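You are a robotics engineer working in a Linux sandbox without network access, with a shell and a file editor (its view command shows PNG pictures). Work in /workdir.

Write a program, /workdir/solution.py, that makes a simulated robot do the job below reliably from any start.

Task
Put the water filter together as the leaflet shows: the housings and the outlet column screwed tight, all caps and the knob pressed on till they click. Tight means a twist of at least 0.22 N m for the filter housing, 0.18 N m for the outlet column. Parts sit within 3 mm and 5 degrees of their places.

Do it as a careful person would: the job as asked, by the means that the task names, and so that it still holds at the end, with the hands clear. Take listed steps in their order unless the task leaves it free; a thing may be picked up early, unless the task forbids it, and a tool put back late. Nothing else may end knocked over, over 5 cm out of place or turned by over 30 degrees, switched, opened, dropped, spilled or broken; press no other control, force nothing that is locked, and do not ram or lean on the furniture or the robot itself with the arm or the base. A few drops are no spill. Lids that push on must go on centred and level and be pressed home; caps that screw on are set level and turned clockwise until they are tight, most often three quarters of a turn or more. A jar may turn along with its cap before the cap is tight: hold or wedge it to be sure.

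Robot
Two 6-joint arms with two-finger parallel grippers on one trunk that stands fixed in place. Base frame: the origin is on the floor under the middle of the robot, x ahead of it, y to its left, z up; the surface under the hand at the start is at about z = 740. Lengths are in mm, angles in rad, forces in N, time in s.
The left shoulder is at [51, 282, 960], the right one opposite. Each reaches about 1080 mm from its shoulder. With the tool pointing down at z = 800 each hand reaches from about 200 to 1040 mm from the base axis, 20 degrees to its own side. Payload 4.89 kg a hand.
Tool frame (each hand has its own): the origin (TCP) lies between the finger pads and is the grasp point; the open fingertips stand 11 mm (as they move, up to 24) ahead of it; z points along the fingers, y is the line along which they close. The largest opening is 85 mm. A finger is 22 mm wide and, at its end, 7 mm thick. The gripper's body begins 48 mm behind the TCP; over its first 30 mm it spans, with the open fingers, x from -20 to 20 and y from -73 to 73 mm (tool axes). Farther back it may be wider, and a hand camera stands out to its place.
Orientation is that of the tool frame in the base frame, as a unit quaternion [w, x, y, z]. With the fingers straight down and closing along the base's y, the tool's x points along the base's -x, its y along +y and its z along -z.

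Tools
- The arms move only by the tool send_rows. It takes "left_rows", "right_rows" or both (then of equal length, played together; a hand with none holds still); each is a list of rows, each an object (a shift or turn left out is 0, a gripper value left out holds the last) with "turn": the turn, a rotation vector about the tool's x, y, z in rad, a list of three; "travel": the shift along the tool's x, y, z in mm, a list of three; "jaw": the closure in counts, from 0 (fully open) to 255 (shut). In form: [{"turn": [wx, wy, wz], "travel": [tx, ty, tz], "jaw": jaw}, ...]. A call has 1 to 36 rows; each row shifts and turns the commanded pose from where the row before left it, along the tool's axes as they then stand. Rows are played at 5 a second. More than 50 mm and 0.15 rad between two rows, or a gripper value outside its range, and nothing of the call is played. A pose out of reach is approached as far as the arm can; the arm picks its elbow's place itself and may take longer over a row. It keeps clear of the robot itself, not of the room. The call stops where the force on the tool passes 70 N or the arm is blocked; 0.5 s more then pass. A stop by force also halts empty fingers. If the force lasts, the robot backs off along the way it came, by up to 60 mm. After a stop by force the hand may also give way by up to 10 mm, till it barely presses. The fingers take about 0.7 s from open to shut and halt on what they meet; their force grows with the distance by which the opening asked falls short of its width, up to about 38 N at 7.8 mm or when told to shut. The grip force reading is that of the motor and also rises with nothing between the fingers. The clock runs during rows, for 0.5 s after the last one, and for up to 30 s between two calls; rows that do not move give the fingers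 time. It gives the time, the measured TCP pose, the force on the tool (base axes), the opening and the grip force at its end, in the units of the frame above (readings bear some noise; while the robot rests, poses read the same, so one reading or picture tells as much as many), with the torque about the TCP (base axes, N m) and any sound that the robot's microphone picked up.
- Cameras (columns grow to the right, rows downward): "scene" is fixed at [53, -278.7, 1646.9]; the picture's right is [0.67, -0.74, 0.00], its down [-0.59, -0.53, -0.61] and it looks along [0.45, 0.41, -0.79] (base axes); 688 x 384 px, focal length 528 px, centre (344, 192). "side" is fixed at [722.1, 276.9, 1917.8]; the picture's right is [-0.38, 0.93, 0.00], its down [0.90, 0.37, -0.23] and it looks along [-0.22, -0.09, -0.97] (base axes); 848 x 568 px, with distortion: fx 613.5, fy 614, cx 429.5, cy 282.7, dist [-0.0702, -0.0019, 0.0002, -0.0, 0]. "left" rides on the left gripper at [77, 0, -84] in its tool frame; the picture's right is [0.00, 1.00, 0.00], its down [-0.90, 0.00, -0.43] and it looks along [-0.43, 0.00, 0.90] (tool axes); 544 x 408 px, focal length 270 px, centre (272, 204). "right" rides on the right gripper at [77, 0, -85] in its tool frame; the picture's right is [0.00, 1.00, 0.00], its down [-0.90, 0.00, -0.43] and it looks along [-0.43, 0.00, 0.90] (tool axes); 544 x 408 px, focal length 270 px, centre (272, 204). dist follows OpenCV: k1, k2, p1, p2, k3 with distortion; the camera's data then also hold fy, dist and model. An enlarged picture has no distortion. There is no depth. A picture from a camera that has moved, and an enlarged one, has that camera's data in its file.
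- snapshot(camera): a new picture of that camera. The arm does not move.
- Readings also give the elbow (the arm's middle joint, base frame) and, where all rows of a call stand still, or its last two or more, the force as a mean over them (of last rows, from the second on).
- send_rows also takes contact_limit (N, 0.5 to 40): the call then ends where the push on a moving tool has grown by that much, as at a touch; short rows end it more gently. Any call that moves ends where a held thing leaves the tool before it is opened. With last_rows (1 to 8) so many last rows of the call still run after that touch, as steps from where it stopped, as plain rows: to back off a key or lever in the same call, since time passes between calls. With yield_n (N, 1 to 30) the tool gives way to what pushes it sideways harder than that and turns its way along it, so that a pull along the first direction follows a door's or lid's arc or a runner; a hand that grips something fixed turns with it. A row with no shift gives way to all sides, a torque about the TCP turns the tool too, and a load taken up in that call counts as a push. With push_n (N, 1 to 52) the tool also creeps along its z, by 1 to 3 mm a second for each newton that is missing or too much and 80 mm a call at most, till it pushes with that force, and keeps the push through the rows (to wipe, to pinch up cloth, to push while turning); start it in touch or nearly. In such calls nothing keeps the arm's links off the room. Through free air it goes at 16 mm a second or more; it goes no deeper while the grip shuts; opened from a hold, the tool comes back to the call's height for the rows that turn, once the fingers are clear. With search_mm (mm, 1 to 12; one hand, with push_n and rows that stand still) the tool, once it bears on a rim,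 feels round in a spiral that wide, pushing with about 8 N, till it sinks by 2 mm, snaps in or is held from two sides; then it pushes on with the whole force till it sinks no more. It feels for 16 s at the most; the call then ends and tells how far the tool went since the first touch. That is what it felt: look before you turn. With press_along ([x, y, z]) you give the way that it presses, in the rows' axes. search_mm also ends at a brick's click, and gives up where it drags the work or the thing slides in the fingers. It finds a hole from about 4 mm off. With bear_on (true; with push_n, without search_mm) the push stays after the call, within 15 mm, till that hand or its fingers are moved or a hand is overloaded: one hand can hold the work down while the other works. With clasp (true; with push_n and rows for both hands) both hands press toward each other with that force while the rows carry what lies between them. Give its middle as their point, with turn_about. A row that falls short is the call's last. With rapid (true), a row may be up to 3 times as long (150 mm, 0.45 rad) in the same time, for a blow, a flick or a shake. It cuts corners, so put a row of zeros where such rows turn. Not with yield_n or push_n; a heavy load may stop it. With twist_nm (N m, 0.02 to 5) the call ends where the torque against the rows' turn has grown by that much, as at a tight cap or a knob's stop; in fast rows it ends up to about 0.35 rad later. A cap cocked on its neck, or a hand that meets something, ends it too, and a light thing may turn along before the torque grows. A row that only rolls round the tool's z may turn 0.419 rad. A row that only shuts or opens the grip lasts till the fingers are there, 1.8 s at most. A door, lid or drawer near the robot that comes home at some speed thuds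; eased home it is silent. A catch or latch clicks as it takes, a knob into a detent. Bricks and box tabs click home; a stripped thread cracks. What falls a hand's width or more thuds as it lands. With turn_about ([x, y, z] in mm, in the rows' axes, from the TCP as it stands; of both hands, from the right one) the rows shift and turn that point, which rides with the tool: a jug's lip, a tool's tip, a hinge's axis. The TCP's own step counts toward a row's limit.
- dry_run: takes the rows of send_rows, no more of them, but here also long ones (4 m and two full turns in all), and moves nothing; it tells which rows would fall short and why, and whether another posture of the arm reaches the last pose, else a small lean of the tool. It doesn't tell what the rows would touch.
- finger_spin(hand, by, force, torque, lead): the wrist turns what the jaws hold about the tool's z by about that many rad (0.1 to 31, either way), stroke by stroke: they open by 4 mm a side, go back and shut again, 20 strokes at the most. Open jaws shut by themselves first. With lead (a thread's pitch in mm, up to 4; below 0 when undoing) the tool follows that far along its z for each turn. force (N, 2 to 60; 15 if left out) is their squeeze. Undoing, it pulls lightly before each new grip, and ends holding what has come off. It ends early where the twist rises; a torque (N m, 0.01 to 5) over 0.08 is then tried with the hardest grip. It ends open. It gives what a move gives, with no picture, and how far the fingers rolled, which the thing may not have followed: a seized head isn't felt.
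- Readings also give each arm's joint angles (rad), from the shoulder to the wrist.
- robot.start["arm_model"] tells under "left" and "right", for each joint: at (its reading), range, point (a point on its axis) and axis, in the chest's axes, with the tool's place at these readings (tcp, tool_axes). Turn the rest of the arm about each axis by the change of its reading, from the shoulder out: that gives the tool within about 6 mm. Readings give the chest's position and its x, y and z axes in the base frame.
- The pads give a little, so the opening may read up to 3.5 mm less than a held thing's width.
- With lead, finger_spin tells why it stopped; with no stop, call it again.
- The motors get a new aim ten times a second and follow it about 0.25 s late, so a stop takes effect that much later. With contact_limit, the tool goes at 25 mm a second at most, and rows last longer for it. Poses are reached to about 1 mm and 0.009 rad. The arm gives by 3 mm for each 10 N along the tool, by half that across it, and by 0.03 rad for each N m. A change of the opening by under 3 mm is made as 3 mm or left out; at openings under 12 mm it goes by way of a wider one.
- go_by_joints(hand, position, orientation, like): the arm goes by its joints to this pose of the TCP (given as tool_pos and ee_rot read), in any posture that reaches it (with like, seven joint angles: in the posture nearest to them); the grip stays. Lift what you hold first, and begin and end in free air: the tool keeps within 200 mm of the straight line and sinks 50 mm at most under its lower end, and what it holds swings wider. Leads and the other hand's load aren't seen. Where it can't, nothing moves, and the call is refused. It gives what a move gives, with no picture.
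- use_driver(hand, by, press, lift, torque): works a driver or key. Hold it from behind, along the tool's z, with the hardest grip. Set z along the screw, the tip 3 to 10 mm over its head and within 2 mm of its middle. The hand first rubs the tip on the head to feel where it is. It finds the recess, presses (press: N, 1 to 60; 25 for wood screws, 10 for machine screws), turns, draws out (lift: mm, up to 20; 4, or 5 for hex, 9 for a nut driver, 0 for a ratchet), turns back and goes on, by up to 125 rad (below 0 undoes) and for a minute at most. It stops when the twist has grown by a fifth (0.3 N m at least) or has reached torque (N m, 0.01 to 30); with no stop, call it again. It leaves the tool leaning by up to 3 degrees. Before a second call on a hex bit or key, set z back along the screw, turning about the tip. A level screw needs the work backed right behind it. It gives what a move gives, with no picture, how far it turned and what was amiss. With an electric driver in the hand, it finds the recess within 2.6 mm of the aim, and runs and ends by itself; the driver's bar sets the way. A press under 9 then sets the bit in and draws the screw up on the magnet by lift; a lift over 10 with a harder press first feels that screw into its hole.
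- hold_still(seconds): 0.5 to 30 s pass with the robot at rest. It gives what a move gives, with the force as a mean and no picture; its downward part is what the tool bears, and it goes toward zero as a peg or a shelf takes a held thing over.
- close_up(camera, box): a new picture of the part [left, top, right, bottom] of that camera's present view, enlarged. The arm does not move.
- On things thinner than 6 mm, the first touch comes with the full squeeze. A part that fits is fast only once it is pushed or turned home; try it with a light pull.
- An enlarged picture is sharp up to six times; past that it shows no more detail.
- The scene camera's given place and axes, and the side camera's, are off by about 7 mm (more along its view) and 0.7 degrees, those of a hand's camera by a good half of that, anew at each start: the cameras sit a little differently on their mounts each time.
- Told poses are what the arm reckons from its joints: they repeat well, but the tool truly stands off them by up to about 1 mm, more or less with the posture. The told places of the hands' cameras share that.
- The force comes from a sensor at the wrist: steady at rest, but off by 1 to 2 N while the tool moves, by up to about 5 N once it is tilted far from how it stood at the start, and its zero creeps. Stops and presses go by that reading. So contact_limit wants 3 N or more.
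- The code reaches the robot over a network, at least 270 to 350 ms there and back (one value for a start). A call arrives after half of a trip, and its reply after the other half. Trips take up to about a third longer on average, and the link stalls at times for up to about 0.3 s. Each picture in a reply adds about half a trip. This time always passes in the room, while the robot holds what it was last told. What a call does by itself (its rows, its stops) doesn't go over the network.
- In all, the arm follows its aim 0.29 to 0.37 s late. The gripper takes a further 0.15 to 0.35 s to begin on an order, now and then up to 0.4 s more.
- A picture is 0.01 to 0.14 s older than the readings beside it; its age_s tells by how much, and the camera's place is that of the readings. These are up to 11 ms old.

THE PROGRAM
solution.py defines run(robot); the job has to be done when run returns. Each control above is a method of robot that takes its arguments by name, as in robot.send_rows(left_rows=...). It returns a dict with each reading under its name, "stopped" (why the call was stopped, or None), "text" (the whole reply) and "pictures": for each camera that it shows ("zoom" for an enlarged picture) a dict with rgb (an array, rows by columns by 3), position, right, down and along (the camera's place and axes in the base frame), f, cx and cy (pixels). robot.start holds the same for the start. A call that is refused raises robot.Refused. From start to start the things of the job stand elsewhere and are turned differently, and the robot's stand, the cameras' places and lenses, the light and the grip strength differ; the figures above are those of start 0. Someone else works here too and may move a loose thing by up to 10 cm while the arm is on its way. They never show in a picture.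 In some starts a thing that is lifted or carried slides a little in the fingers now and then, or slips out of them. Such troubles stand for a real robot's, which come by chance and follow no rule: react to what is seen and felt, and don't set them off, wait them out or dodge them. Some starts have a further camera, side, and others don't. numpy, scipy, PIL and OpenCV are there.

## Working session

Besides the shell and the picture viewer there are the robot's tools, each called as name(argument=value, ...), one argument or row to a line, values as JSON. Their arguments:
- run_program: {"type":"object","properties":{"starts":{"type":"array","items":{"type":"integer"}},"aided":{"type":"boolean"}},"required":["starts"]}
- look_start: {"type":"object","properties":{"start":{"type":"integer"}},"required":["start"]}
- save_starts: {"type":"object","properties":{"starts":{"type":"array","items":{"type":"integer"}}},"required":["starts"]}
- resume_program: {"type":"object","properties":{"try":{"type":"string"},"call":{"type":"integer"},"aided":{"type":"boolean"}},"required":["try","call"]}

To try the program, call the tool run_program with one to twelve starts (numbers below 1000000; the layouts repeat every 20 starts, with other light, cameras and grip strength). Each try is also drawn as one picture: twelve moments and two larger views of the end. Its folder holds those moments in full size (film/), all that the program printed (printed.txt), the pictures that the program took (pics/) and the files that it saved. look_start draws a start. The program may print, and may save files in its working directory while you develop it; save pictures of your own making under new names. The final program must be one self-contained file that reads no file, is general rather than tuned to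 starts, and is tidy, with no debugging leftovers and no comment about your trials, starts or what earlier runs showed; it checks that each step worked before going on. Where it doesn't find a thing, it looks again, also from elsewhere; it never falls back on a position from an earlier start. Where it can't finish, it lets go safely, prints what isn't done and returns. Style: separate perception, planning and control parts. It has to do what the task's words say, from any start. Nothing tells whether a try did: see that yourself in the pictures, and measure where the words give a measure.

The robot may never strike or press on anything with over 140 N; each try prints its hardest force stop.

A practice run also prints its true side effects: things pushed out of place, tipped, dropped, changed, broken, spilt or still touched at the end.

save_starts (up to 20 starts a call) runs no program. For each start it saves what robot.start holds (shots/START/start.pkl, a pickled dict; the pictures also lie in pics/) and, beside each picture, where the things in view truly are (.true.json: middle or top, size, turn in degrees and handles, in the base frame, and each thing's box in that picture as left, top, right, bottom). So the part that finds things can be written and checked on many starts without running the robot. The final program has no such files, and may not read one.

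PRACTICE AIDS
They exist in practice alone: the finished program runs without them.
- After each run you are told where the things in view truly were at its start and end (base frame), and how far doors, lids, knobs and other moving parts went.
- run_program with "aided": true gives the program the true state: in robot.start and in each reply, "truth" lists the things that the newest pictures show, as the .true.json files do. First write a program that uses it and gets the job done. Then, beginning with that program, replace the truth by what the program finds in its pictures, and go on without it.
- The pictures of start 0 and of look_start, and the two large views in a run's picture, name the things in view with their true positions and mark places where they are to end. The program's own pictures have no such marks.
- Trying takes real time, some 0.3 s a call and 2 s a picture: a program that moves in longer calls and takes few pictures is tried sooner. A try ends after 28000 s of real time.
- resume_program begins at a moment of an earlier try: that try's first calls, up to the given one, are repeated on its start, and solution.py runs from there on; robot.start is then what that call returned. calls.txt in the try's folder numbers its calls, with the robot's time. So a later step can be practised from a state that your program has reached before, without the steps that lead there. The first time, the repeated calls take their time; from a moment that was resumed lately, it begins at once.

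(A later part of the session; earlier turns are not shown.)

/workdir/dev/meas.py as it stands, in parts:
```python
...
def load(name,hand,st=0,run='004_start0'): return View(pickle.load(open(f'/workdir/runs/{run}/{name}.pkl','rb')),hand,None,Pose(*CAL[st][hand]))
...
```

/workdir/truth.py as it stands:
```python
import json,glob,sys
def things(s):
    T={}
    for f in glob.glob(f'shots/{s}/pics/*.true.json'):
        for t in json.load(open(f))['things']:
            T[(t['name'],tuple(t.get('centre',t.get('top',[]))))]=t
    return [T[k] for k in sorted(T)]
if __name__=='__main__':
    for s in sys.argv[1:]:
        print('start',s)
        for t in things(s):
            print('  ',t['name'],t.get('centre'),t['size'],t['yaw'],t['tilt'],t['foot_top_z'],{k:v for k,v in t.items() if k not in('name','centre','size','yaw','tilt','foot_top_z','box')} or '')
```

View /workdir/pics/m.png

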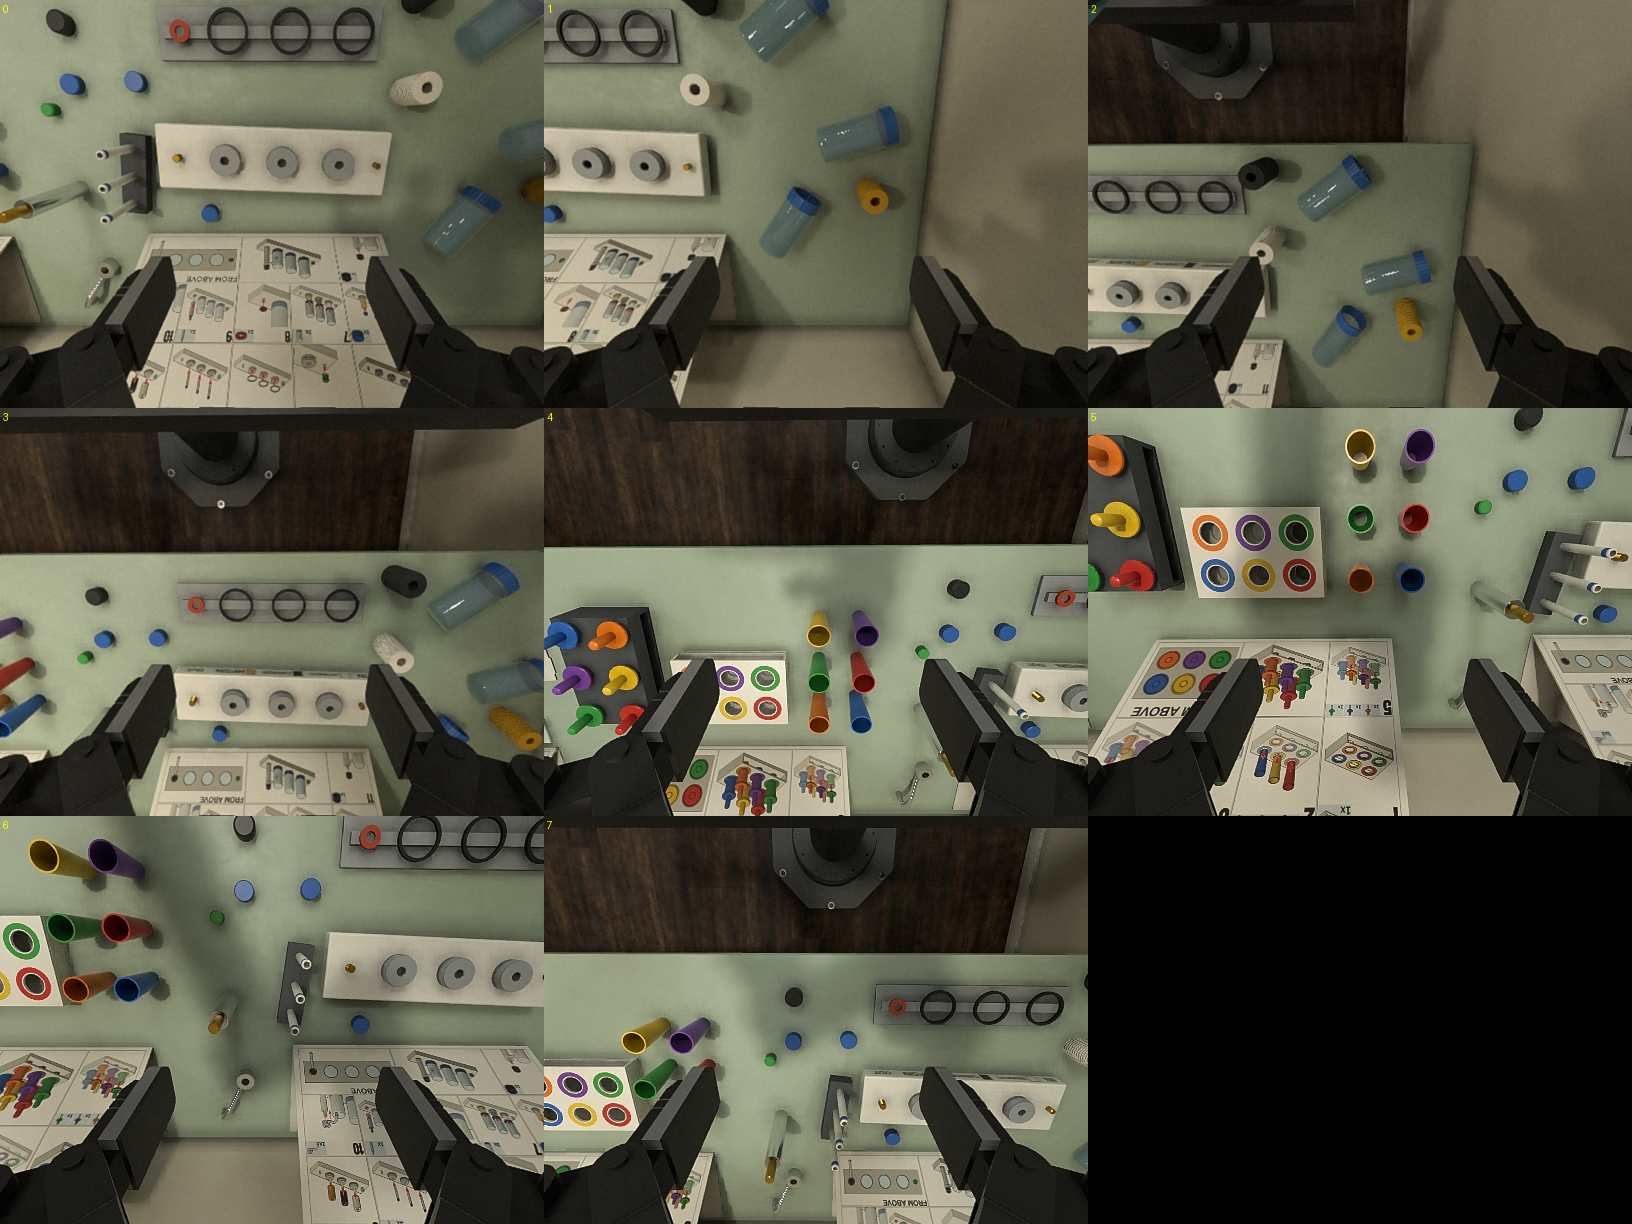

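```bash
cd /workdir; cat dev/c1.py | head -70; ls runs; cat runs/021_start0/calls.txt | tail -5; python3 - <<'E'
import pickle,numpy as np
D=pickle.load(open('/workdir/runs/006_start0/data.pkl','rb'))
for h,p,r,k in D['cal']: print(h,k,r[h+'_tool_pos'],r[h+'_ee_rot'],round(p['f']))
print(D['start'].keys()); print(D['start']['arm_model']['left']['range'])
E
```

```text
exec(open('/workdir/dev/meas.py').read())
from truth import things
import collections
S=collections.defaultdict(list)
for st in range(10):
    D=pickle.load(open(f'/workdir/runs/006_start{st}/data.pkl','rb'))
    for h,pic,rd in D['survey']:
        v=View(pic,h,None,Pose(*CAL[st][h])); L=np.log(cv2.GaussianBlur(v.rgb.astype(np.float32),(0,0),.8)+8)
        g=L[...,1]-(L[...,0]+L[...,2])/2; w=L[...,0]-L[...,2]; l=L.mean(2)
        m=(l>np.percentile(l,45))&(g>np.percentile(g,70)); F=np.dstack([g-np.median(g[m]),w-np.median(w[m]),l-np.median(l[m])]).astype(np.float32)
        def add(n,P):
            uv=v.project(np.array(P,float))
            if v.contains(uv,8) and uv[1]<245: S[n].append(sample(F,uv[None])[0])
        for t in things(st):
            c=np.array(t['centre']); n=t['name']; a=heading(math.radians(t['yaw'])); to=unit((v.pose.p-c)*[1,1,0]); side=np.cross(to,UP)
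            if 'cartridge' in n:
                add(n+' top',at_height(c,812)+14*side)
                if flat_distance(v.pose.p,c)>150: add(n+' side',c+20*to)
            if 'retainer' in n: add(n,at_height(c,756.5))
            if 'riser' in n and flat_distance(v.pose.p,c)>150: add('band',at_height(c,841.5)+6*to)
            if 'washer' in n: add(n,at_height(c,761)+10*side)
            if 'seal' in n: add(n,at_height(c,760)+26.4*side); add('rack',at_height(c,746)+15*np.cross(a,UP))
            if 'housing' in n and 'seal' not in n: add('collar',c-48*a+28*unit(v.pose.p-c-a*((v.pose.p-c)@a))); add('clear',c+20*a)
            if 'spout' in n: add('hub',at_height(c,760)-39*heading(math.radians(t['yaw']-90))+12*side)
            if 'base' in n: add('deck',at_height(c,771)+120*a); add('boss',at_height(c,788)-14*a+15*side); add('stud',at_height(c,785)+146*a)
for n,x in sorted(S.items()):
    x=np.percentile(x,[3,15,50,85,97],axis=0); print('%-24s'%n,len(S[n]),'g',x[:,0],'w',x[:,1],'l',x[:,2])
002_start0
003_start0
004_start0
005_start0
006_start0
006_start1
006_start2
006_start3
006_start4
006_start5
006_start6
006_start7
006_start8
006_start9
007_start0
008_start0
009_start0
010_start0
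011_start0
012_start0
013_start0
014_start0
015_start0
016_start0
017_start0
018_start0
019_start0
020_start0
021_start0
307 519.9 s send_rows
308 522.9 s send_rows
309 525.7 s send_rows
310 527.3 s send_rows
311 528.9 s send_rows
left 0 [600.7, 201.5, 960.3] [-0.001, 0.716, 0.698, 0.002] 1446
left 0 [600.7, 201.5, 960.3] [-0.001, 0.716, 0.698, 0.002] 541
left 0 [600.9, 201.3, 960.1] [0.003, 0.002, 1.0, 0.001] 1439
left 0 [600.9, 201.3, 960.1] [0.003, 0.002, 1.0, 0.001] 541
left 0 [601.1, 201.4, 960.4] [0.004, 0.717, -0.697, 0.0] 1445
left 0 [601.1, 201.4, 960.4] [0.004, 0.717, -0.697, 0.0] 541
left 1 [600.8, 202.0, 859.3] [0.0, 0.72, -0.694, 0.0] 945
left 1 [601.5, 200.5, 860.1] [0.0, 0.002, 1.0, 0.0] 950
left 1 [601.0, 201.0, 860.8] [0.001, 0.717, 0.697, 0.002] 955
right 0 [596.4, 116.8, 960.3] [-0.003, 0.717, 0.697, 0.0] 1444
right 0 [596.4, 116.8, 960.3] [-0.003, 0.717, 0.697, 0.0] 541
right 0 [596.2, 117.0, 960.4] [0.001, 0.003, 1.0, 0.0] 1443
right 0 [596.2, 117.0, 960.4] [0.001, 0.003, 1.0, 0.0] 541
right 0 [596.2, 117.1, 960.6] [-0.001, 0.717, -0.697, -0.002] 1444
right 0 [596.2, 117.1, 960.6] [-0.001, 0.717, -0.697, -0.002] 541
right 1 [597.0, 116.5, 860.3] [0.0, 0.721, -0.693, 0.002] 954
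right 1 [596.3, 117.3, 860.3] [-0.002, 0.001, 1.0, -0.003] 954
right 1 [596.4, 117.5, 860.3] [0.0, 0.719, 0.695, 0.001] 953
dict_keys(['stopped', 'clock', 'left_tool_pos', 'left_ee_rot', 'left_ft_force', 'left_wrist_torque', 'left_opening', 'left_grasp_force', 'left_joint angles', 'left_elbow', 'right_tool_pos', 'right_ee_rot', 'right_ft_force', 'right_wrist_torque', 'right_opening', 'right_grasp_force', 'right_joint angles', 'right_elbow', 'chest position', 'chest axes', 'truth', 'pictures', 'arm_model'])
[[-2.96706, 2.96706], [-1.65806, 1.95477], [0.0, 0.0], [0.03491, 2.86234], [-1.15192, 4.76475], [-2.96706, 2.96706], [-3.05433, 3.05433]]
```

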